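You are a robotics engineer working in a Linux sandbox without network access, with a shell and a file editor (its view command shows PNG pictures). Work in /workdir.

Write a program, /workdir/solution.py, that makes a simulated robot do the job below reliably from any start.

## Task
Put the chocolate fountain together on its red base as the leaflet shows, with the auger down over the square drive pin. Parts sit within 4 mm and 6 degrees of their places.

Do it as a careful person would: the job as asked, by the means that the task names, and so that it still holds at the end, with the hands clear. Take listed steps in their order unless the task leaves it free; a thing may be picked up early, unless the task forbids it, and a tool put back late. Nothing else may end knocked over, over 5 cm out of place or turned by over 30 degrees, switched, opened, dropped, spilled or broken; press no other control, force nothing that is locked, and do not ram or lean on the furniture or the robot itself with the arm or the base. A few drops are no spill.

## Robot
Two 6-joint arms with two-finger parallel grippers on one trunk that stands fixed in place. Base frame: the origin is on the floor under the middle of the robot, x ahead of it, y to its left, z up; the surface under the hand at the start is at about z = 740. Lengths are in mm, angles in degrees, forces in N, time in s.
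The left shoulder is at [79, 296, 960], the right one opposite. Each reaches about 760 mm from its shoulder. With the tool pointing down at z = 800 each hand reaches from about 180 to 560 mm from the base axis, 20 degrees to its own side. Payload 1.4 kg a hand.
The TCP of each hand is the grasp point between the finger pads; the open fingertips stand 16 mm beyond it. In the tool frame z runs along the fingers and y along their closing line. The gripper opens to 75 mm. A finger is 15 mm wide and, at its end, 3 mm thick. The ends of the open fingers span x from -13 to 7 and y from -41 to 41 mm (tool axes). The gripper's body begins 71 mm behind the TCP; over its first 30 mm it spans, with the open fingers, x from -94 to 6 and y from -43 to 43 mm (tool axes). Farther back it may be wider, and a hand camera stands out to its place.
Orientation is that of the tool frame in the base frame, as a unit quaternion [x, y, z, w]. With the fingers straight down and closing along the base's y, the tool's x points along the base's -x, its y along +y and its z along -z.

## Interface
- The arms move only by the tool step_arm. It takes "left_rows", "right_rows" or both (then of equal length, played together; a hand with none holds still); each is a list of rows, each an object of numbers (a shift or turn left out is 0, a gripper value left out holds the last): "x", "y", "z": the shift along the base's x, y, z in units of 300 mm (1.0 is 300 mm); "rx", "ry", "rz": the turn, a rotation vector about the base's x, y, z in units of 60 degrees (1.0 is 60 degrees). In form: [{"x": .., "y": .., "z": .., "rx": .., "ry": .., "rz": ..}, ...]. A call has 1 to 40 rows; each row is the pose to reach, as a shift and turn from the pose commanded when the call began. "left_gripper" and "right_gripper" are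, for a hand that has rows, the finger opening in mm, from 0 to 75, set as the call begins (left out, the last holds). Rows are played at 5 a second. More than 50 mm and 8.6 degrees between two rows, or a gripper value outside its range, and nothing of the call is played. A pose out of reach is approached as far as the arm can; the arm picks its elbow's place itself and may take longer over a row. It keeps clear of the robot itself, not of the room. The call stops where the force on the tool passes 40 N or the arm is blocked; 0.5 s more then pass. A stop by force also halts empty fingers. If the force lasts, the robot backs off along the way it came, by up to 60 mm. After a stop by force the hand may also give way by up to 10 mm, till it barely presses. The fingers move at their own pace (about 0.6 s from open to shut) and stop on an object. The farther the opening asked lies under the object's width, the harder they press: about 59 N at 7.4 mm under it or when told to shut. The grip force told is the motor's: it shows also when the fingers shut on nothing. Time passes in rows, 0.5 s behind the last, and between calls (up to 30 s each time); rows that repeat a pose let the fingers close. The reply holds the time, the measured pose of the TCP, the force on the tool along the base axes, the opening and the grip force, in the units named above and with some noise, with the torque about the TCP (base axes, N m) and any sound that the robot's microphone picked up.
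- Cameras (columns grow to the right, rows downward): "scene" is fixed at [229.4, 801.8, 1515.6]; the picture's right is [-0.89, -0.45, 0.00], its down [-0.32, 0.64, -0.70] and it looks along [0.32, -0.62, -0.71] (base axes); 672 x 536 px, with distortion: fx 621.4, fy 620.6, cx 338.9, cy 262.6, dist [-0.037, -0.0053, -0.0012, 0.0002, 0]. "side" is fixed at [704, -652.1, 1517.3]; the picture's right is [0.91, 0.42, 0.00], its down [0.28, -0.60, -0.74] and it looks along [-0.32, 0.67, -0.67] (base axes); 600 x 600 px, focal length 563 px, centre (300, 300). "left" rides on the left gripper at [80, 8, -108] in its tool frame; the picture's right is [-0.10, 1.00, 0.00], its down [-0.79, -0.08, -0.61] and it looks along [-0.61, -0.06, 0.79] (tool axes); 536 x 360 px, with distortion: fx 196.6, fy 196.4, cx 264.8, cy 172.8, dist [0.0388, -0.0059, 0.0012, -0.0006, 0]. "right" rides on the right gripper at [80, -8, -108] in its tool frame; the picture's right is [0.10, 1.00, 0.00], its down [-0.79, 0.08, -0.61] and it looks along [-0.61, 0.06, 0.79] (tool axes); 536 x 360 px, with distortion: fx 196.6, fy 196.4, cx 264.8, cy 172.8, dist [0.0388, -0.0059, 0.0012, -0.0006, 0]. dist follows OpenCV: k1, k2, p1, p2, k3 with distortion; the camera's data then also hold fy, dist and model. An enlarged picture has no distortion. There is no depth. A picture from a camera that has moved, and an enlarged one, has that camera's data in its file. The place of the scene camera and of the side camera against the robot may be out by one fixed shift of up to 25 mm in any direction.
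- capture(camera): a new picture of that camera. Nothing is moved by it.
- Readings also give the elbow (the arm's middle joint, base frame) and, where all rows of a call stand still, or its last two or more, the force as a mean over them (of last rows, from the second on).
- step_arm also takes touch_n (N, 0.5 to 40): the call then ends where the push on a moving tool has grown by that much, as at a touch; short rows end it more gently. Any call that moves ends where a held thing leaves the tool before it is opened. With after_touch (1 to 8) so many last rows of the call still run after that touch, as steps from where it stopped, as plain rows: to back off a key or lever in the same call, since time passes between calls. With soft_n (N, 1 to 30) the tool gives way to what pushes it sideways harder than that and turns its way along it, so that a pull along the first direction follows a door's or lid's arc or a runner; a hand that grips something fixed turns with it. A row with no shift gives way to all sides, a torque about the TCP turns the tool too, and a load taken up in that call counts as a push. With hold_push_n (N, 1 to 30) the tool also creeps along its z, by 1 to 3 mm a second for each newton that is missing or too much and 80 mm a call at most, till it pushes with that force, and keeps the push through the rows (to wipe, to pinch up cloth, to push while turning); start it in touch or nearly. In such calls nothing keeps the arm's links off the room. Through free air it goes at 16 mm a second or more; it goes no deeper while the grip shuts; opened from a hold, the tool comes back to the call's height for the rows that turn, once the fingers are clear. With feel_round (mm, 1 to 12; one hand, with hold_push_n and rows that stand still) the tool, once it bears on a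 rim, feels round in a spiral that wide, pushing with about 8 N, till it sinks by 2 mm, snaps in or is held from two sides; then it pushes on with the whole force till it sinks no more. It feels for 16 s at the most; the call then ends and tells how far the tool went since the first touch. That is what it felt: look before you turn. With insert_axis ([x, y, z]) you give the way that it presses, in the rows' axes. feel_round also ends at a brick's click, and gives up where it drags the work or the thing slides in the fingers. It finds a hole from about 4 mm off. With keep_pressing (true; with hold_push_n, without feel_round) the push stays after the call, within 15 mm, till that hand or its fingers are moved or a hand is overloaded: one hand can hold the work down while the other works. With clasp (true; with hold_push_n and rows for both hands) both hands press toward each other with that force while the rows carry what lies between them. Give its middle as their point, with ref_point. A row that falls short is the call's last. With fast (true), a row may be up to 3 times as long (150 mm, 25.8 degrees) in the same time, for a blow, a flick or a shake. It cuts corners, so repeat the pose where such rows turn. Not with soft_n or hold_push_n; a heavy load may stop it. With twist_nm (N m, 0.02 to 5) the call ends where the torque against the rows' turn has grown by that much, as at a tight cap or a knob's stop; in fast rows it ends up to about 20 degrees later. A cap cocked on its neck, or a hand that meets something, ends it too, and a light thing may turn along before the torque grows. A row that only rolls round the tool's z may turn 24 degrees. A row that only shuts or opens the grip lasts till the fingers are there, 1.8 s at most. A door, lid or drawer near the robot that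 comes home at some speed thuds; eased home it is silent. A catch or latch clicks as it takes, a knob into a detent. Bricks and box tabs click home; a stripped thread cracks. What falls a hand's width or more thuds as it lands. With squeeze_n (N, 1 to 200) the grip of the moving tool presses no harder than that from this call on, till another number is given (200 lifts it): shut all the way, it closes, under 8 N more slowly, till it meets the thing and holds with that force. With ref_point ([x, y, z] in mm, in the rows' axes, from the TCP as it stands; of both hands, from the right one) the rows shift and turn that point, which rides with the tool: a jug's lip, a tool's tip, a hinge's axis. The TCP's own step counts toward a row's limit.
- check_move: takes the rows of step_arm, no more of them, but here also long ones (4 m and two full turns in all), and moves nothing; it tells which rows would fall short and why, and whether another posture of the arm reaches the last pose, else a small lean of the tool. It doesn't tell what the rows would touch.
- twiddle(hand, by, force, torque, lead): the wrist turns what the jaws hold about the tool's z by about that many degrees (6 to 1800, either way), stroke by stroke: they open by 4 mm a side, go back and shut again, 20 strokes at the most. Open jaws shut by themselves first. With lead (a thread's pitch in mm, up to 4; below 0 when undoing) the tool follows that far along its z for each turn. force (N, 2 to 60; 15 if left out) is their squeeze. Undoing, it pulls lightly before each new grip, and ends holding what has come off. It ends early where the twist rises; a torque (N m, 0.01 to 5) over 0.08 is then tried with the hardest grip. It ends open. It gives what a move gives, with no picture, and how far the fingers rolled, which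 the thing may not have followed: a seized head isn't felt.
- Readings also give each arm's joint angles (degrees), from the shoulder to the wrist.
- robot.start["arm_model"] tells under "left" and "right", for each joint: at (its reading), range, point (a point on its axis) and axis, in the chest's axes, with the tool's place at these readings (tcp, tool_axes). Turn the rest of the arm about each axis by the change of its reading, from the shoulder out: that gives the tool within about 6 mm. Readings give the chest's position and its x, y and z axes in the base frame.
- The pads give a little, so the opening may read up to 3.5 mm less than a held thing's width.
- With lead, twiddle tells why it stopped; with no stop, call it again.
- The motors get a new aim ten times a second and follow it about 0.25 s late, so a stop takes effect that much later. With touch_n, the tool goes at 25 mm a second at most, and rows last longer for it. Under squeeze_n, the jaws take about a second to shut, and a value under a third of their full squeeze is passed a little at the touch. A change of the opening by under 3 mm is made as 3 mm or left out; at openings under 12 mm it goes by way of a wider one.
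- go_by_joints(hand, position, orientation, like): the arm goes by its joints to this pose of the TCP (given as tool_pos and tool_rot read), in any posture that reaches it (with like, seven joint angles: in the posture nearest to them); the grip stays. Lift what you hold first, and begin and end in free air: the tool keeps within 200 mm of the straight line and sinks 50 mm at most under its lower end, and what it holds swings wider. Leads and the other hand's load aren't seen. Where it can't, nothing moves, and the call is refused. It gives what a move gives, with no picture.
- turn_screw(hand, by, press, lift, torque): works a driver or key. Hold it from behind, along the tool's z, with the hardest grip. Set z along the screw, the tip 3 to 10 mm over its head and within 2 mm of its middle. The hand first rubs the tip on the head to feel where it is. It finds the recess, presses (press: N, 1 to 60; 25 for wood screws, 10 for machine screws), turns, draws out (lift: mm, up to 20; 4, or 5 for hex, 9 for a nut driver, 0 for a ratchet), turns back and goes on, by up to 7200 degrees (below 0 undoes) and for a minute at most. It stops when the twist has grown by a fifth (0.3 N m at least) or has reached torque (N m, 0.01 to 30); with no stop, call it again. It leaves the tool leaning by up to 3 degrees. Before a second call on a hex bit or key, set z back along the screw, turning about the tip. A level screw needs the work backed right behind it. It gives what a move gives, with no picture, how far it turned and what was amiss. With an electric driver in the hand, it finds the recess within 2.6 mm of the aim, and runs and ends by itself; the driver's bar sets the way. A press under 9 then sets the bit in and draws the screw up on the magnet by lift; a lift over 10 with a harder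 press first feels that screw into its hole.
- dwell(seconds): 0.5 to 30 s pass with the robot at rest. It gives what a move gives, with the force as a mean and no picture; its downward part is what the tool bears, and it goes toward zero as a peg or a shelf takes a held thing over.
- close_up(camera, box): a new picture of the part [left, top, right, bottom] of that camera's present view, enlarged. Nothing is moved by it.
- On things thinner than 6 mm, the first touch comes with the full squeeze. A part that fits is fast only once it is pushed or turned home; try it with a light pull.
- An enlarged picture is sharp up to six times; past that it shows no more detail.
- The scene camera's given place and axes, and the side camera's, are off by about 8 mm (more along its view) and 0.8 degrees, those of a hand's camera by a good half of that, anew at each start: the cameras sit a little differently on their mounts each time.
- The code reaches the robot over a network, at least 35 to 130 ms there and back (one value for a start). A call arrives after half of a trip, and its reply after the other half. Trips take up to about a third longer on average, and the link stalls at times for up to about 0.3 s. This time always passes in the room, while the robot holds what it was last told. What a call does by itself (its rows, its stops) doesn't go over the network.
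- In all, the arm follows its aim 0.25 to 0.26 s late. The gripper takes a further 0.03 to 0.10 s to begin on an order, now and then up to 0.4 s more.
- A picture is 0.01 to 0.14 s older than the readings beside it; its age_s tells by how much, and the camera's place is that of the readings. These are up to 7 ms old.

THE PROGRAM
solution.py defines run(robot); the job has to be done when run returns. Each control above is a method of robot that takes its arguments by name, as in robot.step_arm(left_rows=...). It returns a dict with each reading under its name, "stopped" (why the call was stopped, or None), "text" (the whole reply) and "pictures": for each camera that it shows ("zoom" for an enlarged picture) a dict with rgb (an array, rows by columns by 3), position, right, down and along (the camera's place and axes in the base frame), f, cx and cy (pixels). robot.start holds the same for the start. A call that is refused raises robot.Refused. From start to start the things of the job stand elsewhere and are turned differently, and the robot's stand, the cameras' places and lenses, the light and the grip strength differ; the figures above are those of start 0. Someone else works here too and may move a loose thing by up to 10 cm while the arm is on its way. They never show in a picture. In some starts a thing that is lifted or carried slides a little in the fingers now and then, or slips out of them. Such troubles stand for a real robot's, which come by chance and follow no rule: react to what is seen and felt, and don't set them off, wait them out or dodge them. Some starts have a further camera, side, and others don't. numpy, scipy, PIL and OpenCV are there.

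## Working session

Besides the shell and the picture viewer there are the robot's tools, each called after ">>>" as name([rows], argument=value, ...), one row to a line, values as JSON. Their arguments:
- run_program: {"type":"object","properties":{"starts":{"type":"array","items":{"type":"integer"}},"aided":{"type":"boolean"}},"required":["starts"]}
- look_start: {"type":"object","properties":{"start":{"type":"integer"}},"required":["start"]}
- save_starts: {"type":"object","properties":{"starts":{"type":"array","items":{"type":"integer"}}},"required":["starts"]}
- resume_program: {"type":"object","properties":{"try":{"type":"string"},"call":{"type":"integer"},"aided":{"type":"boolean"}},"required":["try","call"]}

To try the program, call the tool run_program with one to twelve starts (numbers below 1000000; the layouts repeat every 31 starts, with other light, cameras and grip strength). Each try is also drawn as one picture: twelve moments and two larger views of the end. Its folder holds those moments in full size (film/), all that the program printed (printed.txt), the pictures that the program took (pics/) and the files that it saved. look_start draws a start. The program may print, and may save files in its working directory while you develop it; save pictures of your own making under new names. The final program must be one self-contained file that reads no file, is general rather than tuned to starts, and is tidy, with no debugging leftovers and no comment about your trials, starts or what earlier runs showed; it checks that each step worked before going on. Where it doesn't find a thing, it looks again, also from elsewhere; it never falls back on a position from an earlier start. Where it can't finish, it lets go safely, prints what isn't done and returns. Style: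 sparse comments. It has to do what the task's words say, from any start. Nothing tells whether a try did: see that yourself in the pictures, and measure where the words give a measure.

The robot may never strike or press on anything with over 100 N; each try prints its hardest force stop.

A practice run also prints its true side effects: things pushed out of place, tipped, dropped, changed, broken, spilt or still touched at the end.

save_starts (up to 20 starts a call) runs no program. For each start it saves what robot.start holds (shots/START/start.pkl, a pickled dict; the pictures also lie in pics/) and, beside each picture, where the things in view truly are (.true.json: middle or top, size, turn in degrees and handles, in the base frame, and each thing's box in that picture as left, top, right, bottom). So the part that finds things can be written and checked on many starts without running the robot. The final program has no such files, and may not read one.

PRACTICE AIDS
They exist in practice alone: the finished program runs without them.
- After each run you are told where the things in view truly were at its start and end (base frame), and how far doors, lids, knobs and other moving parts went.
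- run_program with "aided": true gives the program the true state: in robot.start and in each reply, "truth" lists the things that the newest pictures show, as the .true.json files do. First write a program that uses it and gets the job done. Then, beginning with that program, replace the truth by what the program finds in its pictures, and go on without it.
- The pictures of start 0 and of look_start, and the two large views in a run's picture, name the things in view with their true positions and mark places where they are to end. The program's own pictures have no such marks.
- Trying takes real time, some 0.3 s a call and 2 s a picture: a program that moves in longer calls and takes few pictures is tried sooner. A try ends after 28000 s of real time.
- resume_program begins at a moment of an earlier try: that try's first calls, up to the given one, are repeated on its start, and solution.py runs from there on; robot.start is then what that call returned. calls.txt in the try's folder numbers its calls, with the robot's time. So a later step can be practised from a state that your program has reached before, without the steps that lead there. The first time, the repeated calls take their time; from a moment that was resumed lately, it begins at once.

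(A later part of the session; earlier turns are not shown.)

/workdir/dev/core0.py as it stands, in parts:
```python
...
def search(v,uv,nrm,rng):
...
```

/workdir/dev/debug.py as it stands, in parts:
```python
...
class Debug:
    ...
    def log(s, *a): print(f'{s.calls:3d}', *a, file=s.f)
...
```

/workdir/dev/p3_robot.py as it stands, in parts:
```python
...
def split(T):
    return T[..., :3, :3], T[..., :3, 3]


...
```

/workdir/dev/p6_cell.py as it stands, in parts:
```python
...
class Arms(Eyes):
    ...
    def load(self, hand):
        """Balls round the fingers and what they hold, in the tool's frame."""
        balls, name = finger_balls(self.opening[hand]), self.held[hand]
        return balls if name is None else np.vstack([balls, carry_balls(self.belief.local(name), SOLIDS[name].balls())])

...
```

>>> run_program(starts=[3,7,1,2,4,5,9,11,14,16,17,18], aided=true)

```text
start 3: the program ran to its end; ended at 1020 s after 649 calls; force stops 0; side effects: none; picture: runs/012_start3/film.png
truly, at the start (base frame, mm): fountain base middle [412.0, 190.0, 795.0], turned 83.0 degrees; fountain bowl middle [499.0, 432.0, 760.0], turned 24.0 degrees; fountain auger middle [777.0, 267.0, 825.0], turned -111.0 degrees; long tower tube middle [613.0, 210.0, 792.0], turned -161.0 degrees; large fountain tier middle [445.0, -23.0, 760.0], turned -83.0 degrees; short tower tube middle [617.0, -100.0, 778.0], turned -179.0 degrees; small fountain tier middle [527.0, -249.0, 758.0], turned 32.0 degrees; fountain crown middle [607.0, 33.0, 755.0], turned -112.0 degrees
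truly, at the end (base frame, mm): fountain base middle [412.0, 190.0, 795.0], turned 83.0 degrees; fountain bowl middle [414.0, 190.0, 830.0], turned -9.0 degrees; fountain auger middle [473.0, 189.0, 843.0], turned -71.0 degrees; long tower tube middle [613.0, 210.0, 792.0], turned -161.0 degrees; large fountain tier middle [445.0, -23.0, 760.0], turned -83.0 degrees; short tower tube middle [617.0, -100.0, 778.0], turned -179.0 degrees; small fountain tier middle [527.0, -249.0, 758.0], turned 32.0 degrees; fountain crown middle [607.0, 33.0, 755.0], turned -112.0 degrees
Setback: the auger is not seen in the left hand
Setback: the auger is not on the fountain
Setback: not found: auger
Setback: not found: auger
Not fitted: auger, long tube, large tier, short tube, small tier, crown

start 7: the program ran to its end; ended at 1091 s after 1008 calls; force stops 0; side effects: none; picture: runs/012_start7/film.png
truly, at the start (base frame, mm): fountain base middle [396.0, 301.0, 795.0], turned -91.0 degrees; fountain bowl middle [384.0, 513.0, 760.0], turned 173.0 degrees; fountain auger middle [570.0, 444.0, 825.0], turned -102.0 degrees; long tower tube middle [596.0, 357.0, 792.0], turned 68.0 degrees; large fountain tier middle [246.0, 118.0, 760.0], turned 177.0 degrees; short tower tube middle [490.0, -8.0, 778.0], turned 175.0 degrees; small fountain tier middle [316.0, -58.0, 758.0], turned -41.0 degrees; fountain crown middle [399.0, 93.0, 755.0], turned -121.0 degrees; peg block middle [570.0, 444.0, 755.0], turned -102.0 degrees; fountain leaflet middle [679.0, 4.0, 873.0], turned -86.0 degrees
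truly, at the end (base frame, mm): fountain base middle [396.0, 301.0, 795.0], turned -91.0 degrees; fountain bowl middle [396.0, 301.0, 830.0], turned 138.0 degrees; fountain auger middle [395.0, 301.0, 905.0], turned -92.0 degrees; long tower tube middle [396.0, 301.0, 866.0], turned 98.0 degrees; large fountain tier middle [396.0, 301.0, 874.0], turned -97.0 degrees; short tower tube middle [395.0, 301.0, 943.0], turned -154.0 degrees; small fountain tier middle [395.0, 301.0, 947.0], turned 19.0 degrees; fountain crown middle [394.0, 301.0, 984.0], turned -91.0 degrees; red plug middle [354.0, -685.0, 747.0], turned -90.0 degrees; red lead middle [247.0, -750.0, 743.0]; peg block middle [567.0, 442.0, 755.0], turned -102.0 degrees
Setback: the large tier slipped out of the left hand
Setback: the short tube slipped out of the left hand
The fountain is put together.

start 1: the program ran to its end; ended at 795 s after 718 calls; force stops 0; side effects: none; picture: runs/012_start1/film.png
truly, at the start (base frame, mm): fountain base middle [431.0, 205.0, 795.0], turned -91.0 degrees; fountain bowl middle [481.0, 457.0, 760.0], turned -28.0 degrees; fountain auger middle [715.0, 342.0, 825.0], turned -75.0 degrees; long tower tube middle [751.0, 219.0, 792.0], turned 174.0 degrees; large fountain tier middle [479.0, -52.0, 760.0], turned 68.0 degrees; short tower tube middle [577.0, 274.0, 778.0], turned -24.0 degrees; small fountain tier middle [408.0, -273.0, 758.0], turned -94.0 degrees; fountain crown middle [636.0, -141.0, 755.0], turned -140.0 degrees
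truly, at the end (base frame, mm): fountain base middle [431.0, 205.0, 795.0], turned -91.0 degrees; fountain bowl middle [430.0, 206.0, 830.0], turned -62.0 degrees; fountain auger middle [430.0, 206.0, 905.0], turned -91.0 degrees; long tower tube middle [431.0, 205.0, 866.0], turned -174.0 degrees; large fountain tier middle [431.0, 205.0, 874.0], turned 92.0 degrees; short tower tube middle [430.0, 205.0, 943.0], turned -4.0 degrees; small fountain tier middle [431.0, 205.0, 947.0], turned -49.0 degrees; fountain crown middle [430.0, 206.0, 984.0], turned -106.0 degrees
The fountain is put together.

start 2: the program ran to its end; ended at 723 s after 630 calls; force stops 0; side effects: none; picture: runs/012_start2/film.png
truly, at the start (base frame, mm): fountain base middle [471.0, 259.0, 795.0], turned -87.0 degrees; fountain bowl middle [406.0, 588.0, 760.0], turned 178.0 degrees; fountain auger middle [509.0, 418.0, 825.0], turned -55.0 degrees; long tower tube middle [669.0, 291.0, 792.0], turned 139.0 degrees; large fountain tier middle [368.0, 36.0, 760.0], turned -81.0 degrees; short tower tube middle [373.0, 383.0, 778.0], turned 86.0 degrees; small fountain tier middle [341.0, -147.0, 758.0], turned 80.0 degrees; fountain crown middle [459.0, -127.0, 755.0], turned 48.0 degrees; peg block middle [509.0, 418.0, 755.0], turned -55.0 degrees
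truly, at the end (base frame, mm): fountain base middle [471.0, 259.0, 795.0], turned -87.0 degrees; fountain bowl middle [470.0, 258.0, 830.0], turned 128.0 degrees; fountain auger middle [470.0, 259.0, 905.0], turned 2.0 degrees; long tower tube middle [470.0, 258.0, 866.0], turned 179.0 degrees; large fountain tier middle [470.0, 258.0, 874.0], turned -46.0 degrees; short tower tube middle [470.0, 259.0, 943.0], turned 104.0 degrees; small fountain tier middle [471.0, 259.0, 947.0], turned 134.0 degrees; fountain crown middle [470.0, 258.0, 984.0], turned 87.0 degrees; peg block middle [508.0, 417.0, 755.0], turned -55.0 degrees; red plug middle [404.0, -735.0, 747.0], turned -90.0 degrees; red lead middle [297.0, -800.0, 743.0]
The fountain is put together.

start 4: the program ran to its end; ended at 767 s after 732 calls; force stops 0; side effects: none; picture: runs/012_start4/film.png
truly, at the start (base frame, mm): fountain base middle [336.0, 207.0, 795.0], turned -13.0 degrees; fountain bowl middle [351.0, 459.0, 760.0], turned -83.0 degrees; fountain auger middle [491.0, 271.0, 825.0], turned -80.0 degrees; long tower tube middle [519.0, 390.0, 792.0], turned -85.0 degrees; large fountain tier middle [473.0, -165.0, 760.0], turned 91.0 degrees; short tower tube middle [608.0, 343.0, 778.0], turned 52.0 degrees; small fountain tier middle [323.0, -28.0, 758.0], turned 95.0 degrees; fountain crown middle [523.0, 65.0, 755.0], turned -113.0 degrees; peg block middle [491.0, 271.0, 755.0], turned -80.0 degrees
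truly, at the end (base frame, mm): fountain base middle [336.0, 207.0, 795.0], turned -13.0 degrees; fountain bowl middle [336.0, 207.0, 830.0], turned -162.0 degrees; fountain auger middle [336.0, 206.0, 905.0], turned -103.0 degrees; long tower tube middle [337.0, 207.0, 866.0], turned -139.0 degrees; large fountain tier middle [337.0, 208.0, 874.0], turned 132.0 degrees; short tower tube middle [336.0, 207.0, 943.0], turned 23.0 degrees; small fountain tier middle [336.0, 207.0, 947.0], turned 100.0 degrees; fountain crown middle [336.0, 208.0, 984.0], turned -88.0 degrees; peg block middle [489.0, 270.0, 755.0], turned -80.0 degrees; red plug middle [404.0, -785.0, 747.0], turned -90.0 degrees
Setback: the bowl is not where it was
The fountain is put together.

start 5: the program ran to its end; ended at 756 s after 684 calls; force stops 0; side effects: none; picture: runs/012_start5/film.png
truly, at the start (base frame, mm): fountain base middle [438.0, 184.0, 795.0], turned -13.0 degrees; fountain bowl middle [463.0, 489.0, 760.0], turned 175.0 degrees; fountain auger middle [634.0, 303.0, 825.0], turned -94.0 degrees; long tower tube middle [636.0, 63.0, 792.0], turned -16.0 degrees; large fountain tier middle [403.0, -49.0, 760.0], turned -71.0 degrees; short tower tube middle [545.0, -60.0, 778.0], turned -163.0 degrees; small fountain tier middle [475.0, -305.0, 758.0], turned 45.0 degrees; fountain crown middle [648.0, -123.0, 755.0], turned 118.0 degrees; peg block middle [634.0, 303.0, 755.0], turned -94.0 degrees
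truly, at the end (base frame, mm): fountain base middle [438.0, 184.0, 795.0], turned -13.0 degrees; fountain bowl middle [438.0, 183.0, 830.0], turned 130.0 degrees; long tower tube middle [439.0, 183.0, 866.0], turned 16.0 degrees; large fountain tier middle [439.0, 182.0, 874.0], turned -40.0 degrees; short tower tube middle [439.0, 182.0, 943.0], turned -147.0 degrees; small fountain tier middle [439.0, 183.0, 947.0], turned 101.0 degrees; fountain crown middle [439.0, 182.0, 984.0], turned 133.0 degrees
The fountain is put together.

start 9: the program ran to its end; ended at 743 s after 642 calls; force stops 0; side effects: none; picture: runs/012_start9/film.png
truly, at the start (base frame, mm): fountain base middle [345.0, 220.0, 795.0], turned 166.0 degrees; fountain bowl middle [311.0, 509.0, 760.0], turned -179.0 degrees; fountain auger middle [479.0, 464.0, 825.0], turned -95.0 degrees; long tower tube middle [459.0, 561.0, 792.0], turned 152.0 degrees; large fountain tier middle [244.0, 9.0, 760.0], turned -95.0 degrees; short tower tube middle [541.0, -77.0, 778.0], turned -115.0 degrees; small fountain tier middle [395.0, -139.0, 758.0], turned -10.0 degrees; fountain crown middle [525.0, 34.0, 755.0], turned -169.0 degrees; peg block middle [479.0, 464.0, 755.0], turned -95.0 degrees
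truly, at the end (base frame, mm): fountain base middle [345.0, 220.0, 795.0], turned 166.0 degrees; fountain bowl middle [345.0, 221.0, 830.0], turned 92.0 degrees; long tower tube middle [346.0, 222.0, 866.0], turned 86.0 degrees; large fountain tier middle [346.0, 222.0, 874.0], turned -137.0 degrees; short tower tube middle [346.0, 222.0, 943.0], turned -94.0 degrees; small fountain tier middle [346.0, 222.0, 947.0], turned 25.0 degrees; fountain crown middle [345.0, 223.0, 984.0], turned -175.0 degrees; red plug middle [354.0, -785.0, 747.0], turned -90.0 degrees
The fountain is put together.

start 11: the program ran to its end; ended at 781 s after 713 calls; force stops 0; side effects: none; picture: runs/012_start11/film.png
truly, at the start (base frame, mm): fountain base middle [402.0, 197.0, 795.0], turned -31.0 degrees; fountain bowl middle [396.0, 481.0, 760.0], turned -90.0 degrees; fountain auger middle [720.0, 225.0, 825.0], turned -109.0 degrees; long tower tube middle [568.0, 373.0, 792.0], turned -9.0 degrees; large fountain tier middle [359.0, -5.0, 760.0], turned -85.0 degrees; short tower tube middle [569.0, 287.0, 778.0], turned 62.0 degrees; small fountain tier middle [477.0, -175.0, 758.0], turned -154.0 degrees; fountain crown middle [531.0, -54.0, 755.0], turned 160.0 degrees
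truly, at the end (base frame, mm): fountain base middle [402.0, 197.0, 795.0], turned -31.0 degrees; fountain bowl middle [402.0, 196.0, 830.0], turned -135.0 degrees; fountain auger middle [401.0, 196.0, 905.0], turned -121.0 degrees; large fountain tier middle [403.0, 196.0, 874.0], turned -61.0 degrees; short tower tube middle [403.0, 196.0, 943.0], turned 76.0 degrees; small fountain tier middle [402.0, 196.0, 947.0], turned -125.0 degrees; fountain crown middle [402.0, 196.0, 984.0], turned 175.0 degrees
The fountain is put together.

start 14: the program ran to its end; ended at 978 s after 813 calls; force stops 0; side effects: none; picture: runs/012_start14/film.png
truly, at the start (base frame, mm): fountain base middle [492.0, 153.0, 795.0], turned -159.0 degrees; fountain bowl middle [381.0, 400.0, 760.0], turned -77.0 degrees; fountain auger middle [630.0, 364.0, 825.0], turned -59.0 degrees; long tower tube middle [633.0, 537.0, 792.0], turned 41.0 degrees; large fountain tier middle [378.0, -63.0, 760.0], turned -86.0 degrees; short tower tube middle [322.0, 150.0, 778.0], turned 76.0 degrees; small fountain tier middle [406.0, -296.0, 758.0], turned 60.0 degrees; fountain crown middle [515.0, -102.0, 755.0], turned 13.0 degrees
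truly, at the end (base frame, mm): fountain base middle [492.0, 153.0, 795.0], turned -159.0 degrees; fountain bowl middle [493.0, 155.0, 830.0], turned -103.0 degrees; fountain auger middle [492.0, 155.0, 905.0], turned -69.0 degrees; long tower tube middle [493.0, 155.0, 866.0], turned -8.0 degrees; large fountain tier middle [494.0, 155.0, 874.0], turned -40.0 degrees; short tower tube middle [196.0, -33.0, 67.0], turned 13.0 degrees; small fountain tier middle [406.0, -296.0, 758.0], turned 60.0 degrees; fountain crown middle [515.0, -102.0, 755.0], turned 13.0 degrees
Setback: the large tier slipped out of the left hand
Setback: the short tube slipped out of the left hand
Setback: not found: short tube
Setback: not found: short tube
Not fitted: short tube, small tier, crown

start 16: the program ran to its end; ended at 808 s after 746 calls; force stops 0; side effects: none; picture: runs/012_start16/film.png
truly, at the start (base frame, mm): fountain base middle [501.0, 160.0, 795.0], turned -172.0 degrees; fountain bowl middle [464.0, 412.0, 760.0], turned -7.0 degrees; fountain auger middle [630.0, 348.0, 825.0], turned -93.0 degrees; long tower tube middle [730.0, 148.0, 792.0], turned -37.0 degrees; large fountain tier middle [433.0, -60.0, 760.0], turned -54.0 degrees; short tower tube middle [571.0, -152.0, 778.0], turned -96.0 degrees; small fountain tier middle [456.0, -287.0, 758.0], turned -48.0 degrees; fountain crown middle [625.0, -73.0, 755.0], turned 64.0 degrees
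truly, at the end (base frame, mm): fountain base middle [501.0, 160.0, 795.0], turned -172.0 degrees; fountain bowl middle [501.0, 161.0, 830.0], turned -41.0 degrees; fountain auger middle [500.0, 161.0, 905.0], turned -82.0 degrees; large fountain tier middle [502.0, 160.0, 874.0], turned -32.0 degrees; short tower tube middle [501.0, 161.0, 943.0], turned -85.0 degrees; small fountain tier middle [501.0, 160.0, 947.0], turned -6.0 degrees; fountain crown middle [501.0, 161.0, 984.0], turned 74.0 degrees
The fountain is put together.

start 17: the program ran to its end; ended at 934 s after 870 calls; force stops 0; side effects: none; picture: runs/012_start17/film.png
truly, at the start (base frame, mm): fountain base middle [449.0, 273.0, 795.0], turned 0.0 degrees; fountain bowl middle [437.0, 518.0, 760.0], turned 34.0 degrees; fountain auger middle [677.0, 294.0, 825.0], turned -118.0 degrees; long tower tube middle [616.0, 178.0, 792.0], turned 0.0 degrees; large fountain tier middle [372.0, 22.0, 760.0], turned -82.0 degrees; short tower tube middle [514.0, 9.0, 778.0], turned 165.0 degrees; small fountain tier middle [421.0, -177.0, 758.0], turned -42.0 degrees; fountain crown middle [561.0, -182.0, 755.0], turned -54.0 degrees; peg block middle [677.0, 294.0, 755.0], turned -118.0 degrees
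truly, at the end (base frame, mm): fountain base middle [449.0, 272.0, 795.0], turned 0.0 degrees; fountain bowl middle [449.0, 272.0, 830.0], turned -1.0 degrees; fountain auger middle [449.0, 272.0, 905.0], turned -91.0 degrees; large fountain tier middle [451.0, 272.0, 874.0], turned -48.0 degrees; short tower tube middle [450.0, 272.0, 943.0], turned 174.0 degrees; small fountain tier middle [449.0, 272.0, 947.0], turned 11.0 degrees; fountain crown middle [450.0, 272.0, 984.0], turned -12.0 degrees
Setback: the crown slipped out of the right hand
Setback: the short tube is not where it was
The fountain is put together.

start 18: the program ran to its end; ended at 835 s after 755 calls; force stops 0; side effects: none; picture: runs/012_start18/film.png
truly, at the start (base frame, mm): fountain base middle [440.0, 188.0, 795.0], turned 81.0 degrees; fountain bowl middle [402.0, 417.0, 760.0], turned -15.0 degrees; fountain auger middle [689.0, 310.0, 825.0], turned -117.0 degrees; long tower tube middle [700.0, 183.0, 792.0], turned -113.0 degrees; large fountain tier middle [480.0, -24.0, 760.0], turned -82.0 degrees; short tower tube middle [612.0, 116.0, 778.0], turned -102.0 degrees; small fountain tier middle [351.0, -239.0, 758.0], turned 81.0 degrees; fountain crown middle [496.0, -272.0, 755.0], turned 40.0 degrees
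truly, at the end (base frame, mm): fountain base middle [440.0, 188.0, 795.0], turned 81.0 degrees; fountain bowl middle [441.0, 188.0, 830.0], turned -60.0 degrees; long tower tube middle [441.0, 188.0, 866.0], turned -96.0 degrees; large fountain tier middle [442.0, 189.0, 874.0], turned -67.0 degrees; short tower tube middle [441.0, 188.0, 943.0], turned -108.0 degrees; small fountain tier middle [441.0, 189.0, 947.0], turned 120.0 degrees; fountain crown middle [441.0, 189.0, 984.0], turned 100.0 degrees
Setback: the small tier is not where it was
Setback: the small tier slipped out of the left hand
The fountain is put together.
```

```bash
cd /workdir/dev; cat > slips.py <<'E'
import pickle,glob,sys,numpy as np
short=lambda n:n.replace('fountain ','').replace('tower ','')
for d in sorted(glob.glob(f'/workdir/runs/{sys.argv[1]}*')):
    f=open(d+'/moves.pkl','rb'); R=[]
    while True:
        try: R.append(pickle.load(f))
        except Exception: break
    for h in ('left','right'):
      g=None
      for i,(n,k,kw,r) in enumerate(R):
        if kw.get(h+'_gripper')==0: g=i
        if g is not None and kw.get(h+'_gripper',0)>0: g=None
        if g is not None and i>g and (r[h+'_opening']<10 or 'left the tool' in (r['stopped'] or '')):
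            p=np.array(R[g][3][h+'_tool_pos']); T=min([t for t in R[g][3]['truth'] if 'peg' not in t['name']],key=lambda t:np.linalg.norm(np.array(t['centre'])-p))
            end=[t for q in R[i:i+12] for t in q[3].get('truth') or [] if t['name']==T['name']]
            print(d[14:],h,short(T['name']),'call',n,'dt %.1f'%(r['time_s']-R[g][3]['time_s']),'moved',(r[h+'_tool_pos']-p).round(),'rows',len(kw.get(h+'_rows',[])),(r['stopped'] or '')[:18],'from',T['centre'],'->',end and (end[-1]['centre'],end[-1]['tilt'])); g=None
E
python3 slips.py 01[012]; grep -E "TROUBLE|=====" ../runs/012_start3/log.txt | head
```

```text
010_start8 left small tier call 445 dt 2.4 moved [-3.  3. 34.] rows 0  from [504.0, -47.0, 758.0] -> ([501.0, -44.0, 758.0], 0)
011_start0 left bowl call 185 dt 9.2 moved [ 31. -70. 101.] rows 17 stopped in row 5 ( from [479.0, 472.0, 760.0] -> ([493.0, 430.0, 760.0], 0)
012_start14 left large tier call 317 dt 10.9 moved [ 25.  19. 156.] rows 24 stopped in row 6 ( from [379.0, -62.0, 760.0] -> ([393.0, -49.0, 760.0], 0)
012_start14 left short tube call 447 dt 9.5 moved [-20. -19. 167.] rows 19 stopped in row 7 ( from [322.0, 150.0, 778.0] -> ([196.0, -33.0, 67.0], 90)
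012_start17 right crown call 45 dt 3.3 moved [ 2. -0. 31.] rows 2 stopped in row 2 ( from [562.0, -182.0, 755.0] -> ([568.0, -183.0, 755.0], 0)
012_start18 left small tier call 572 dt 4.9 moved [ 2. -2. 41.] rows 2 stopped in row 2 ( from [390.0, -307.0, 758.0] -> ([390.0, -308.0, 758.0], 0)
012_start7 left large tier call 140 dt 3.0 moved [ 3. -3. 36.] rows 2 stopped in row 2 ( from [247.0, 118.0, 760.0] -> ([244.0, 120.0, 760.0], 0)
012_start7 left short tube call 592 dt 18.4 moved [ 2.  0. 37.] rows 2 stopped in row 2 ( from [394.0, 301.0, 943.0] -> ([395.0, 299.0, 943.0], 4)
 26 ===== bowl None
 51 ===== bowl left
113 ===== auger None
122 ===== auger None
156 TROUBLE the auger is not seen in the left hand 
159 ===== auger left
239 TROUBLE the auger is not on the fountain 
446 TROUBLE not found: auger 
648 TROUBLE not found: auger 
```

```bash
cd /workdir/runs; awk '$1>=135 && $1<=240' 012_start3/log.txt | cut -c1-190 | head -150
```

```text
135  mv l 1r [-0.7  0.  -2.3] err [0.3 0.1 1.2] [0. 0. 0.] F [ 3  0 -1] st [0.3 0.3 3.5] op 74.9
137 pic 52 left x1.5 au80/93/s2n10 pebl90/47/s2n5
138  mv l 1r [ 1.8  0.7 -2. ] err [ 2.6 -0.4  3.6] [ 0.  -0.4  0. ] F [-9  0  2] st [-0.9  0.8 -1.3] op 74.9
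139  mv l 1r [-2.5  0.4 -3.6] err [-0.4 -0.2 -1.2] [ 0.   0.1 -0. ] F [ 1 -1  0] st [-0.5  0.9 -0.1] op 74.9
140  mv l 1r [0.4 0.2 1.2] err [-0.3  0.2 -1.3] [ 0.   0.2 -0. ] F [ 0 -1  0] st [-0.3  0.7  1.2] op 74.9
141  mv l 1r [ 0.3 -0.2  1.3] err [-0.9  0.1 -1.6] [-0. -0. -0.] F [ 4  0 -1] st [0.6 0.6 2.8] op 74.9
142  mv l 1r [ 0.9 -0.1  1.6] err [-0.7  0.1 -1.9] [-0.   0.3  0.1] F [ 0  0 -1] st [1.3 0.5 4.7] op 74.9
142 grip miss [2.  0.  0.1]
143    TRUE auger [779.0, 267.0, 830.0] [756.0, 905.0] tilt 15 yaw -120.0
143    TRUE peg block [771.0, 251.0, 761.0] [740.0, 782.0] tilt 10 yaw -120.0
143  mv l 5r [0. 0. 0.] err [2.3 1.  5.1] [ 0.  -0.8  0.1] F [1 0 0] st [-1.  -0.5 -0.4] op 19.8
143 inhand [69.1  0.  35.2] tilt [69.5  0. ] spin -99.6
144    TRUE auger [776.0, 267.0, 831.0] [757.0, 905.0] tilt 15 yaw -119.0
144    TRUE peg block [767.0, 250.0, 761.0] [740.0, 783.0] tilt 11 yaw -120.0
144  mv l 2r [ 0.  0. 12.] err [ -3.2   0.1 -10.3] [0.  1.2 0.1] F [ 6 -1 -2] st [ 2.2 -0.6  9.9] op 19.8
145    TRUE auger [778.0, 267.0, 841.0] [767.0, 915.0] tilt 15 yaw -119.0
145    TRUE peg block [766.0, 249.0, 755.0] [740.0, 770.0] tilt 0 yaw -119.0
145  mv l 2r [ 3.2 -0.  12. ] err [-0.8 -0.1 -3. ] [0.  0.8 0.1] F [-1  0 -1] st [ 3.  -0.5 12.9] op 19.8
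146    TRUE auger [780.0, 267.0, 857.0] [783.0, 932.0] tilt 15 yaw -120.0
146  mv l 2r [ 0.8  0.1 12. ] err [ 0.9 -0.6  4.7] [ 0.  -0.7  0.1] F [3 0 0] st [2.1 0.  8.2] op 19.8
147    TRUE auger [779.0, 266.0, 866.0] [792.0, 940.0] tilt 15 yaw -120.0
147  mv l 2r [-0.9  0.7 12. ] err [ 0.2  0.5 -3.6] [-0.2  0.3 -0.1] F [-5  0 -1] st [ 1.9 -0.5 11.8] op 19.8
149 pic 53 left x1.4 !au27/76/s5n13 le62/31/s1n7
150    TRUE auger [779.0, 266.0, 870.0] [796.0, 944.0] tilt 15 yaw -120.0
150  mv l 1r [0. 0. 2.] err [ 1.6 -0.4  1. ] [ 0.  -0.3 -0. ] F [ 0  0 -1] st [ 1.4 -0.1  9.6] op 19.8
152 pic 54 left x1.3 !au24/76/s2n17 le60/35/s1n5
153    TRUE auger [780.0, 266.0, 872.0] [797.0, 946.0] tilt 16 yaw -120.0
153  mv l 1r [0. 0. 2.] err [ 1.7 -0.2 -1.3] [ 0. -0. -0.] F [ 4  0 -1] st [ 1.2 -0.1  9.9] op 19.8
155 pic 55 left x1.2 !au22/75/s2n18 le61/38/s0n4
156  mv l 1r [0. 0. 2.] err [ 1.1  0.1 -3. ] [0.  0.2 0.1] F [ 0 -1 -2] st [ 1.5 -0.3 11.9] op 19.4
156 TROUBLE the auger is not seen in the left hand 
159 pic 56 scene x1.0 bo67/98/s1n1 le77/75/s1n2 ba58/62/s1n0 lati57/100/s1n0 au58/84/s1n11 smti52/100/s0n0 lotu55/100/s0n0 shtu72/100/s0n0 !pebl21/62/s0n0 cr50/100/s0n0
159 WIDER peg block (np.float64(0.25), np.float64(0.2)) 0.76
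159 pic 57 side x1.0 bo79/52/s1n1 ba59/48/s0n0 le80/74/s1n1 !au29/38/s1n3 lotu66/51/s0n0 pebl76/86/s4n7 smti53/100/s0n0 shtu70/100/s0n0
159 ===== auger left
159 spin score -0.8
159  route l 22 gap 33 slack 10
160    TRUE auger [415.0, 191.0, 970.0] [896.0, 1045.0] tilt 14 yaw -106.0
160  mv l 22r [-366.9  -78.4   87.6] err [2.5 2.2 8.4] [ 0.5 -0.5  0.2] F [-1  0 -2] st [-1.1 -2.6  2.2] op 19.4
160  route r 26 gap 47 slack 17
161    TRUE auger [415.0, 191.0, 969.0] [895.0, 1043.0] tilt 17 yaw -106.0
161  mv r 26r [ 125.8  541.1 -122.5] err [ 1.2 -0.  -0.7] [ 0.   0.4 -0.1] F [ 0 -1 -1] st [-1.1  0.2  1. ] op 74.9
163 pic 58 right x1.0 bo60/100/s1n11 ba55/44/s0n2 au46/76/s2n5 le88/30/s1n5 lotu55/100/s0n1 !cr38/17/s1n1 pebl79/93/s1n1
168 pic 59 left x1.5 !au24/70/s3n12 le70/36/s2n8 lotu75/37/s2n3
168 pic 60 scene x3.1 bo81/38/s1n4 !au38/85/s4n11 lotu78/41/s0n2
168 pic 61 right x1.7 bo55/99/s1n8 ba60/19/s1n1 au39/72/s2n6 lotu55/90/s1n2 pebl80/68/s1n2 !pi64/100/s0n0
168 pic 62 side x3.4 bo79/89/s1n7 ba54/32/s2n2 !au14/91/s2n8 !lati34/38/s4n2 shtu75/54/s1n2 cr77/44/s0n2 pi75/100/s1n1
168   off [ 3.4  0.7 65.6] rot [-0.3 -2.2  0.8] sd [0.79, 1.67, 0.5] misfit 32.74
169    TRUE auger [414.0, 187.0, 937.0] [863.0, 1011.0] tilt 18 yaw -107.0
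169  mv l 2r [ -1.1  -1.  -34.1] err [ 2.1 -1.   1.2] [-0.2 -0.4 -0.1] F [ 0 -1 -3] st [-1.  -0.6  0.9] op 18.7
170    TRUE auger [412.0, 189.0, 936.0] [862.0, 1010.0] tilt 18 yaw -107.0
170  mv l 1r [-2.6  1.1 -0. ] err [-0.2 -0.5 -0.9] [ 0.1  0.2 -0.1] F [ 2 -1  0] st [-0.8 -0.1  1.7] op 18.7
171  mv l 1r [ 0.4  0.5 -0. ] err [-0.9  0.1 -1.3] [0.1 0.  0.1] F [ 1 -1 -1] st [ 0.1 -0.2  3. ] op 18.7
172  mv l 1r [ 0.9 -0.2  0. ] err [-1.   0.2  0.2] [0.  0.1 0. ] F [0 0 0] st [ 1.1 -0.4  2.8] op 18.7
177 pic 63 left x1.5 bo74/27/s1n7 !au21/73/s3n11 le68/33/s2n4 lotu80/23/s1n1
177 pic 64 scene x3.6 bo79/39/s1n4 !au40/62/s5n11
177 pic 65 right x1.9 bo59/99/s1n8 ba50/19/s1n1 au39/84/s3n7 lotu61/90/s0n2 pebl83/46/s1n2 !pi67/100/s0n0
177 pic 66 side x3.9 bo82/82/s1n7 ba54/32/s2n2 !au18/92/s2n9 lati40/52/s5n3 pi70/100/s1n1
177   off [-2.8 -2.1 31.9] rot [-1.8  0.7  2. ] sd [0.71, 1.47, 0.41] misfit 15.89
178    TRUE auger [413.0, 188.0, 937.0] [863.0, 1011.0] tilt 16 yaw -108.0
178  mv l 1r [ 2.2  0.1 -0.1] err [ 0.5 -0.3  1.1] [-0.2  0.   0.4] F [-1  0  0] st [ 1.7 -0.1  0.6] op 18.7
179    TRUE auger [413.0, 189.0, 934.0] [860.0, 1008.0] tilt 16 yaw -108.0
179  mv l 1r [-0.5  0.5 -4. ] err [0.9 0.2 0.1] [-0.1 -0.1  0.1] F [0 0 1] st [ 0.8 -0.4  0.5] op 18.7
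180  mv l 1r [-1.  -0.2  0. ] err [ 0.1 -0.1 -0.9] [-0.   0.  -0.2] F [ 0 -1  0] st [ 0.8 -0.3  1.4] op 18.7
181    TRUE auger [412.0, 188.0, 929.0] [855.0, 1003.0] tilt 16 yaw -109.0
181  mv l 1r [ 0.  -0.1 -4.1] err [ 0.1 -0.2  0.4] [-0.3 -0.2 -0.2] F [-1 -1  1] st [ 0.7 -0.1  1. ] op 18.7
181   off [ 0.3 -0.5 24.6] rot [-0.3 -0.2 -0.2] sd [0.89, 1.52, 0.62] lag -2.7
182    TRUE auger [412.0, 189.0, 925.0] [851.0, 999.0] tilt 16 yaw -108.0
182  mv l 1r [-0.1  0.2 -2.6] err [-0.  -0.4 -1.2] [ 0.3  0.2 -0.2] F [0 0 0] st [0.8 0.2 2.2] op 18.7
182   off [-0.3 -0.  20.7] rot [ 0.3  0.2 -0.2] sd [0.92, 1.54, 0.66] lag -3.5
183  mv l 1r [ 0.1  0.3 -2.6] err [-0.6 -0.1  1.5] [-0.2  0.1  0.1] F [1 0 0] st [1.3 0.4 0.8] op 18.7
183   off [-0.6 -0.4 19.6] rot [-0.2  0.1  0.1] sd [0.94, 1.56, 0.69] lag -1.3
184    TRUE auger [413.0, 189.0, 922.0] [848.0, 996.0] tilt 16 yaw -108.0
184  mv l 1r [ 0.6  0.1 -2.5] err [ 0.6 -0.9  0.3] [ 0.1 -0.2 -0.2] F [2 0 0] st [0.7 1.3 0.5] op 18.7
184   off [ 0.9 -0.8 17.5] rot [ 0.1 -0.2 -0.2] sd [0.98, 1.58, 0.73] lag -0.7
185    TRUE auger [412.0, 190.0, 919.0] [845.0, 993.0] tilt 16 yaw -108.0
185  mv l 1r [-0.6  0.9 -2.5] err [-0.2  1.3 -0.2] [0.3 0.1 0. ] F [ 0  0 -1] st [ 0.8 -0.   0.7] op 18.7
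185   off [-0.3  1.6 14.7] rot [0.3 0.1 0. ] sd [1.0, 1.6, 0.77] lag -0.8
186    TRUE auger [413.0, 190.0, 916.0] [842.0, 990.0] tilt 16 yaw -108.0
186  mv l 1r [ 0.2 -1.3 -2.5] err [-0.3 -0.2 -0.5] [-0.2  0.1  0.3] F [0 0 1] st [1.1 0.2 1.2] op 18.7
186   off [-0.3 -0.4 11.7] rot [-0.2  0.1  0.3] sd [1.03, 1.62, 0.8] lag -1.2
187    TRUE auger [413.0, 189.0, 911.0] [837.0, 985.0] tilt 16 yaw -109.0
187  mv l 1r [ 0.3  0.2 -4.7] err [0.5 1.  0.3] [-0.2 -0.2 -0.1] F [ 2 -2 -1] st [ 0.6 -0.9  0.9] op 18.7
187   off [0.7 0.9 7.4] rot [-0.2 -0.2 -0.2] sd [1.07, 1.63, 0.84] lag -0.5
188    TRUE auger [413.0, 190.0, 908.0] [834.0, 982.0] tilt 16 yaw -108.0
188  mv l 1r [-0.5 -1.1 -2.9] err [-0.1  0.6 -0.9] [0.3 0.1 0.3] F [-1  0  0] st [ 0.7 -1.4  1.7] op 18.7
188   off [-0.2  1.   3.5] rot [0.3 0.1 0.3] sd [1.09, 1.66, 0.88] lag -1.4
189    TRUE auger [413.0, 188.0, 906.0] [832.0, 980.0] tilt 16 yaw -109.0
189  mv l 1r [ 0.1 -0.6 -2.6] err [ 0.4 -0.9  0.7] [-0.1  0.1 -0.2] F [-1  0  0] st [ 0.3 -0.5  1.1] op 18.7
189   off [ 0.3 -1.1  1.7] rot [-0.1  0.1 -0.2] sd [1.12, 1.67, 0.91] lag -0.4
190    TRUE auger [412.0, 189.0, 903.0] [829.0, 977.0] tilt 16 yaw -109.0
190  mv l 1r [-0.4  0.9 -2.5] err [-0.2  0.3 -0.3] [-0.1  0.1 -0.2] F [ 0 -1  1] st [ 0.5 -0.8  1.4] op 18.7
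190   off [-0.3  0.1 -1.1] rot [-0.1  0.1 -0.2] sd [1.15, 1.69, 0.94] lag -0.6
191  mv l 1r [ 0.  -0.  -0.4] err [-0.   0.   0.4] [ 0. -0.  0.] F [ 1 -1  1] st [ 0.5 -0.8  1. ] op 18.7
196 pic 67 left x1.5 bo72/49/s2n14 !au21/71/s4n10 le71/33/s1n4 !lotu83/25/s3n1
196 pic 68 scene x4.0 bo81/39/s1n4 !au44/47/s7n10
196 pic 69 right x2.2 bo61/96/s1n9 au41/85/s4n8 lotu63/90/s1n3
196 pic 70 side x4.0 bo81/78/s1n6 ba43/34/s2n2 !au16/89/s4n8 lati63/68/s3n3
196   off [-2.2 -2.7 -1.6] rot [-2.   1.2  0.3] sd [0.66, 1.28, 0.35] misfit 1.30
197    TRUE auger [414.0, 191.0, 901.0] [827.0, 975.0] tilt 15 yaw -109.0
197  mv l 1r [ 0.9  0.2 -2.3] err [ 1.3  0.7 -1.1] [ 0.1 -0.1  0.2] F [-1  0  1] st [ 0.4 -1.3  1.4] op 18.7
198  mv l 1r [-1.2 -0.7 -1. ] err [ 0.1 -0.5  1. ] [-0.4 -0.1  0.2] F [0 1 1] st [ 0.3 -0.8  0.4] op 18.7
199  mv l 1r [-0.1  0.5 -1. ] err [ 0.6 -0.7  1. ] [-0.2 -0.4  0.2] F [0 1 1] st [-0.3 -0.1 -0.6] op 18.7
200  mv l 1r [-0.   0.   1.6] err [-0.3  0.2 -1.7] [ 0.3  0.  -0.2] F [ 0 -1  0] st [-0.  -0.3  1.1] op 18.7
205 pic 71 left x1.5 bo77/57/s2n11 !au15/68/s2n8 le71/31/s2n3
205 pic 72 scene x4.1 bo82/39/s1n4 !au44/44/s5n9
205 pic 73 right x2.2 bo60/96/s1n8 au43/81/s5n8 lotu66/90/s0n3
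205 pic 74 side x4.0 bo80/80/s1n6 ba43/34/s2n2 !au21/87/s5n8 lati72/64/s0n3
205   off [-1.1 -2.2 -4.2] rot [-2.3  0.7  2.6] sd [0.63, 1.23, 0.34] misfit 2.17
206    TRUE auger [412.0, 187.0, 901.0] [827.0, 975.0] tilt 13 yaw -111.0
206  mv l 1r [ 0.3 -0.4 -2.3] err [ 1.2 -0.2  1.5] [-0.  -0.1  0.1] F [ 0  0 -2] st [-0.2 -0.2 -1.2] op 18.7
207  mv l 1r [-1.2  0.2 -1. ] err [ 0.5 -1.   0.7] [-0.4 -0.3  0.2] F [0 1 1] st [-0.7  0.9 -1.9] op 18.7
208  mv l 1r [-0.5  1.  -1. ] err [ 0.6 -0.5  1.1] [ 0.2 -0.2 -0.4] F [ 0 -1  1] st [-1.3  1.4 -3. ] op 18.7
209    TRUE auger [410.0, 189.0, 901.0] [827.0, 975.0] tilt 12 yaw -112.0
209  mv l 1r [-0.  0.  4.] err [-1.6  1.4 -3.6] [0.3 0.6 0.1] F [ 0  0 -1] st [0.3 0.  0.6] op 18.7
214 pic 75 left x1.6 bo78/55/s2n11 !au22/68/s5n9 le78/44/s1n4
214 pic 76 scene x4.1 bo81/39/s1n4 !au50/41/s5n10
214 pic 77 right x2.2 bo60/96/s1n8 au49/82/s4n8 lotu63/90/s1n3
214 pic 78 side x4.0 bo81/78/s1n5 ba42/34/s2n1 !au26/88/s3n8 lati72/66/s0n3 !pi84/18/s0n0
214   off [-4.5 -1.8 -4.3] rot [-2.   1.8  0.5] sd [0.58, 1.12, 0.33] misfit 2.20
215    TRUE auger [414.0, 186.0, 901.0] [827.0, 976.0] tilt 10 yaw -113.0
215  mv l 1r [ 2.6 -0.8 -2.5] err [ 2.3 -2.4  1.1] [-0.2  0.2 -0.3] F [0 1 2] st [-0.3  2.5 -1.3] op 18.7
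216  mv l 1r [-2.2  0.8 -1.1] err [ 1.5 -0.3  1.1] [-0.7 -0.2 -0.3] F [ 0 -1  1] st [-1.8  2.8 -2.3] op 18.7
217  mv l 1r [-1.   0.5 -1. ] err [ 0.7 -0.2  0.8] [-0.2 -0.4  0.2] F [ 1 -1  0] st [-2.5  3.  -3.1] op 18.7
218    TRUE auger [410.0, 187.0, 901.0] [827.0, 976.0] tilt 10 yaw -112.0
218  mv l 1r [-0.   0.   4.1] err [-2.5  0.1 -3.7] [ 0.4  0.7 -0.3] F [-1  0 -1] st [0.  2.9 0.6] op 18.7
223 pic 79 left x1.6 bo80/55/s1n10 !au33/63/s6n9 le77/47/s1n4
223 pic 80 scene x4.1 bo82/39/s1n4 au49/41/s4n10
223 pic 81 right x2.2 bo60/94/s0n8 au57/83/s3n5 lotu65/90/s0n3
223 pic 82 side x4.0 bo81/79/s1n5 ba43/35/s3n1 !au28/89/s2n6 lati72/66/s1n3 !pi81/40/s1n1
223   off [-4.4 -4.7 -3.8] rot [-3.4  1.8  1.2] sd [0.33, 0.59, 0.29] misfit 2.40
224    TRUE auger [473.0, 189.0, 843.0] [805.0, 882.0] tilt 73 yaw -71.0
224  mv l 5r [-0.  0.  0.] err [ 0.9  2.1 -0.6] [0.6 0.  0.4] F [0 0 0] st [0.1 0.4 0.6] op 28.4
225  mv l 5r [ 0.  0. -0.] err [0.1 0.8 0.2] [ 0.  -0.1  0.2] F [0 0 0] st [ 0.  -0.4  0.4] op 74.9
226  mv l 4r [-25.1   1.7  70.2] err [-1.6  0.1 -2.6] [0.2 0.1 0.1] F [-1  1 -1] st [ 1.7 -0.5  3. ] op 74.9
231 pic 83 left x2.0 bo78/20/s2n7 !au21/81/s3n12 le72/58/s3n7 lotu50/37/s1n2 shtu56/21/s1n1
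231 pic 84 scene x4.0 bo77/39/s1n3 !au10/43/s2n8
231 pic 85 right x2.2 bo60/94/s0n7 !au10/96/s2n7 lotu64/90/s0n2
231 pic 86 side x4.0 bo78/84/s1n5 ba45/34/s2n1 !au12/97/s3n11 lati72/68/s0n3 !pi79/40/s1n1
231   off [-4.4 -4.7 -3.8] rot [-3.4  1.8  1.2] sd [0.81, 0.81, 1.2] misfit 2.39
231  route l 11 gap 33 slack 10
232  mv l 11r [-19.3   7.2 -32.6] err [1.7 0.1 1.4] [ 0.2 -0.1  0.2] F [-1  0  0] st [ 0.7 -0.4  0.2] op 74.9
234 pic 87 left x1.0 bo78/87/s2n10 !au39/98/s3n12 !ba55/15/s1n1 lati71/78/s2n2 le76/62/s2n3 lotu65/30/s0n0 !pebl67/67/s0n1 smti59/66/s1n1 shtu65/89/s1n0
239 pic 88 left x1.6 bo78/61/s1n8 !au29/98/s2n16 lati81/72/s0n3 le74/65/s3n3 lotu65/29/s0n1 smti81/54/s1n1 pebl87/67/s1n2 shtu73/90/s1n1 !cr71/16/s0n0
239 pic 89 scene x3.7 bo77/39/s1n3 !au17/44/s3n12
239 pic 90 right x2.0 bo61/94/s1n7 !au9/96/s1n11 lotu63/90/s0n2 pebl85/36/s0n1
239 pic 91 side x4.0 bo77/81/s1n5 ba48/29/s1n1 !au16/97/s3n17 lati62/49/s0n2 !pi83/40/s1n1
239   off [-4.4 -4.7 -3.8] rot [-3.4  1.8  1.2] sd [2.16, 2.18, 6.11] misfit 2.39
239 TROUBLE the auger is not on the fountain 
240  mv r 2r [ -4.4 -11.8  35.1] err [-1.9  0.  -4.2] [-0.3  0.2 -0.1] F [-2 -1 -2] st [ 0.4 -0.8  4.2] op 74.9
```

```bash
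cd /workdir/runs; python3 - <<'E'
import glob,re,collections
O=collections.defaultdict(list)
for d in sorted(glob.glob('01[12]*')):
    L=open(d+'/log.txt').read().split('\n')
    for i,l in enumerate(L):
        if 'grip miss' in l:
            nm=[re.search(r'pic \d+ \w+ x\S+ (.*)',x) for x in L[i-12:i]]
            mv=next(x for x in L[i:] if ' mv ' in x); ih=next((x for x in L[i:i+8] if 'inhand' in x),'')
            op=float(re.search(r'op (\S+)',mv).group(1)); t=re.search(r'tilt \[ *(\S+)',ih)
            O[round(op/6)].append((op,float(t.group(1)) if t else -1,l.split('miss')[1].strip()))
for k in sorted(O):
    print(k,collections.Counter(round(o[0]) for o in O[k]))
print(sorted(o for o in O[3]+O[4] if o[1]>44))
import numpy as np
M=np.array([[float(x) for x in o[2].strip('[]').split()] for k in O for o in O[k]]); print(np.abs(M).max(0),np.percentile(np.abs(M),95,axis=0))
E
cat /workdir/dev/t_plan.py
```

```text
3 Counter({20: 1})
4 Counter({24: 9, 25: 8, 27: 6, 23: 4})
5 Counter({28: 12, 27: 6})
6 Counter({35: 45, 34: 15})
7 Counter({43: 36, 42: 13, 44: 1})
9 Counter({54: 18, 55: 16})
[(19.8, 69.5, '[2.  0.  0.1]'), (22.8, 56.1, '[-0.1  0.1 -0. ]'), (23.0, 56.3, '[ 0.5  0.6 -0.3]'), (23.2, 56.7, '[-0.   0.1  0.1]'), (23.4, 57.0, '[ 0.   0.1 -0.6]'), (23.7, 53.4, '[ 0.3 -0.6  0.8]'), (23.7, 56.9, '[ 0.4 -1.7 -0.5]'), (24.0, 57.1, '[ 0.1 -0.5  0.3]'), (24.1, 56.2, '[ 1.6 -0.6  0.4]'), (24.1, 57.0, '[-0.2 -0.2 -0. ]'), (24.2, 56.6, '[4.  0.4 0.3]'), (24.2, 57.0, '[ 1.3 -2.4  1.2]'), (24.2, 60.6, '[ 0.6 -1.9  0.7]'), (24.5, 57.1, '[0.4 0.1 0.7]'), (24.7, 57.0, '[-0.2 -0.3 -0.4]'), (24.8, 56.7, '[-0.   0.   0.2]'), (24.8, 56.9, '[-0.7  0.2  0.2]'), (24.8, 57.2, '[ 0.6 -0.3  0.2]'), (24.9, 48.9, '[-0.7 -0.   0.1]'), (24.9, 57.1, '[-0.   0.  -0.7]'), (25.0, 44.7, '[-0.1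  0.2 -0.4]'), (25.1, 57.1, '[0.2 0.3 0.1]')]
[10.7  2.4  3. ] [2.055 0.855 0.955]
for f in('p1_shapes','p2_vision','p3_robot','p4_belief','p5_plan'): exec(open(f+'.py').read())
import pickle,json,glob,time,os
NAMES={'fountain base':'base','fountain bowl':'bowl','long tower tube':'long tube','short tower tube':'short tube','large fountain tier':'large tier','small fountain tier':'small tier','fountain crown':'crown','fountain auger':'auger'}
def layout(s):
    T={}
    for f in glob.glob(f'../shots/{s}/pics/*.true.json'):
        for t in json.load(open(f))['things']:
            if t['name'] in NAMES: T[NAMES[t['name']]]=frame(turn(UP*t['yaw']*DEG),t['centre'][:2]+[t['foot_top_z'][0]])
    T['peg block']=moved(T['auger'],-12*UP); return T
import sys
if __name__=='__main__':
  for s in map(int,sys.argv[1:]) if sys.argv[1:] else range(31):
    T=layout(s); t0=time.time(); sp=[Space(h,np.eye(4),T) for h in HANDS]; corners=np.array([p[:2,3] for p in T.values()])
    P={n:plan_fitting(sp,T,n) for n in PARTS}
    print(str(s).ljust(2),' '.join(f'{p.score:5.1f}{(p.hand or "-")[0]}' for p in P.values()),f'{time.time()-t0:.1f}s',flush=True)
    for n,p in P.items():
        if p.score<-5.5 and n!='auger':
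            o=[]; U=dict(T); t0=time.time()
            for m in PARTS:
                if m in('bowl','auger','long tube',n):
                    spots=free_spots(sp,U,n,corners); r=plan_relay(sp,U,n,spots); o.append(f'{m}: {r.score:.1f}{(r.hand or "-")[0]} ({len(spots)})')
                if m==n: break
                U[m]=frame(t=T['base'][:3,3]+UP*PARTS[m].seat)
            print('     ',n,'|'.join(o),f'{time.time()-t0:.0f}s',flush=True)
```

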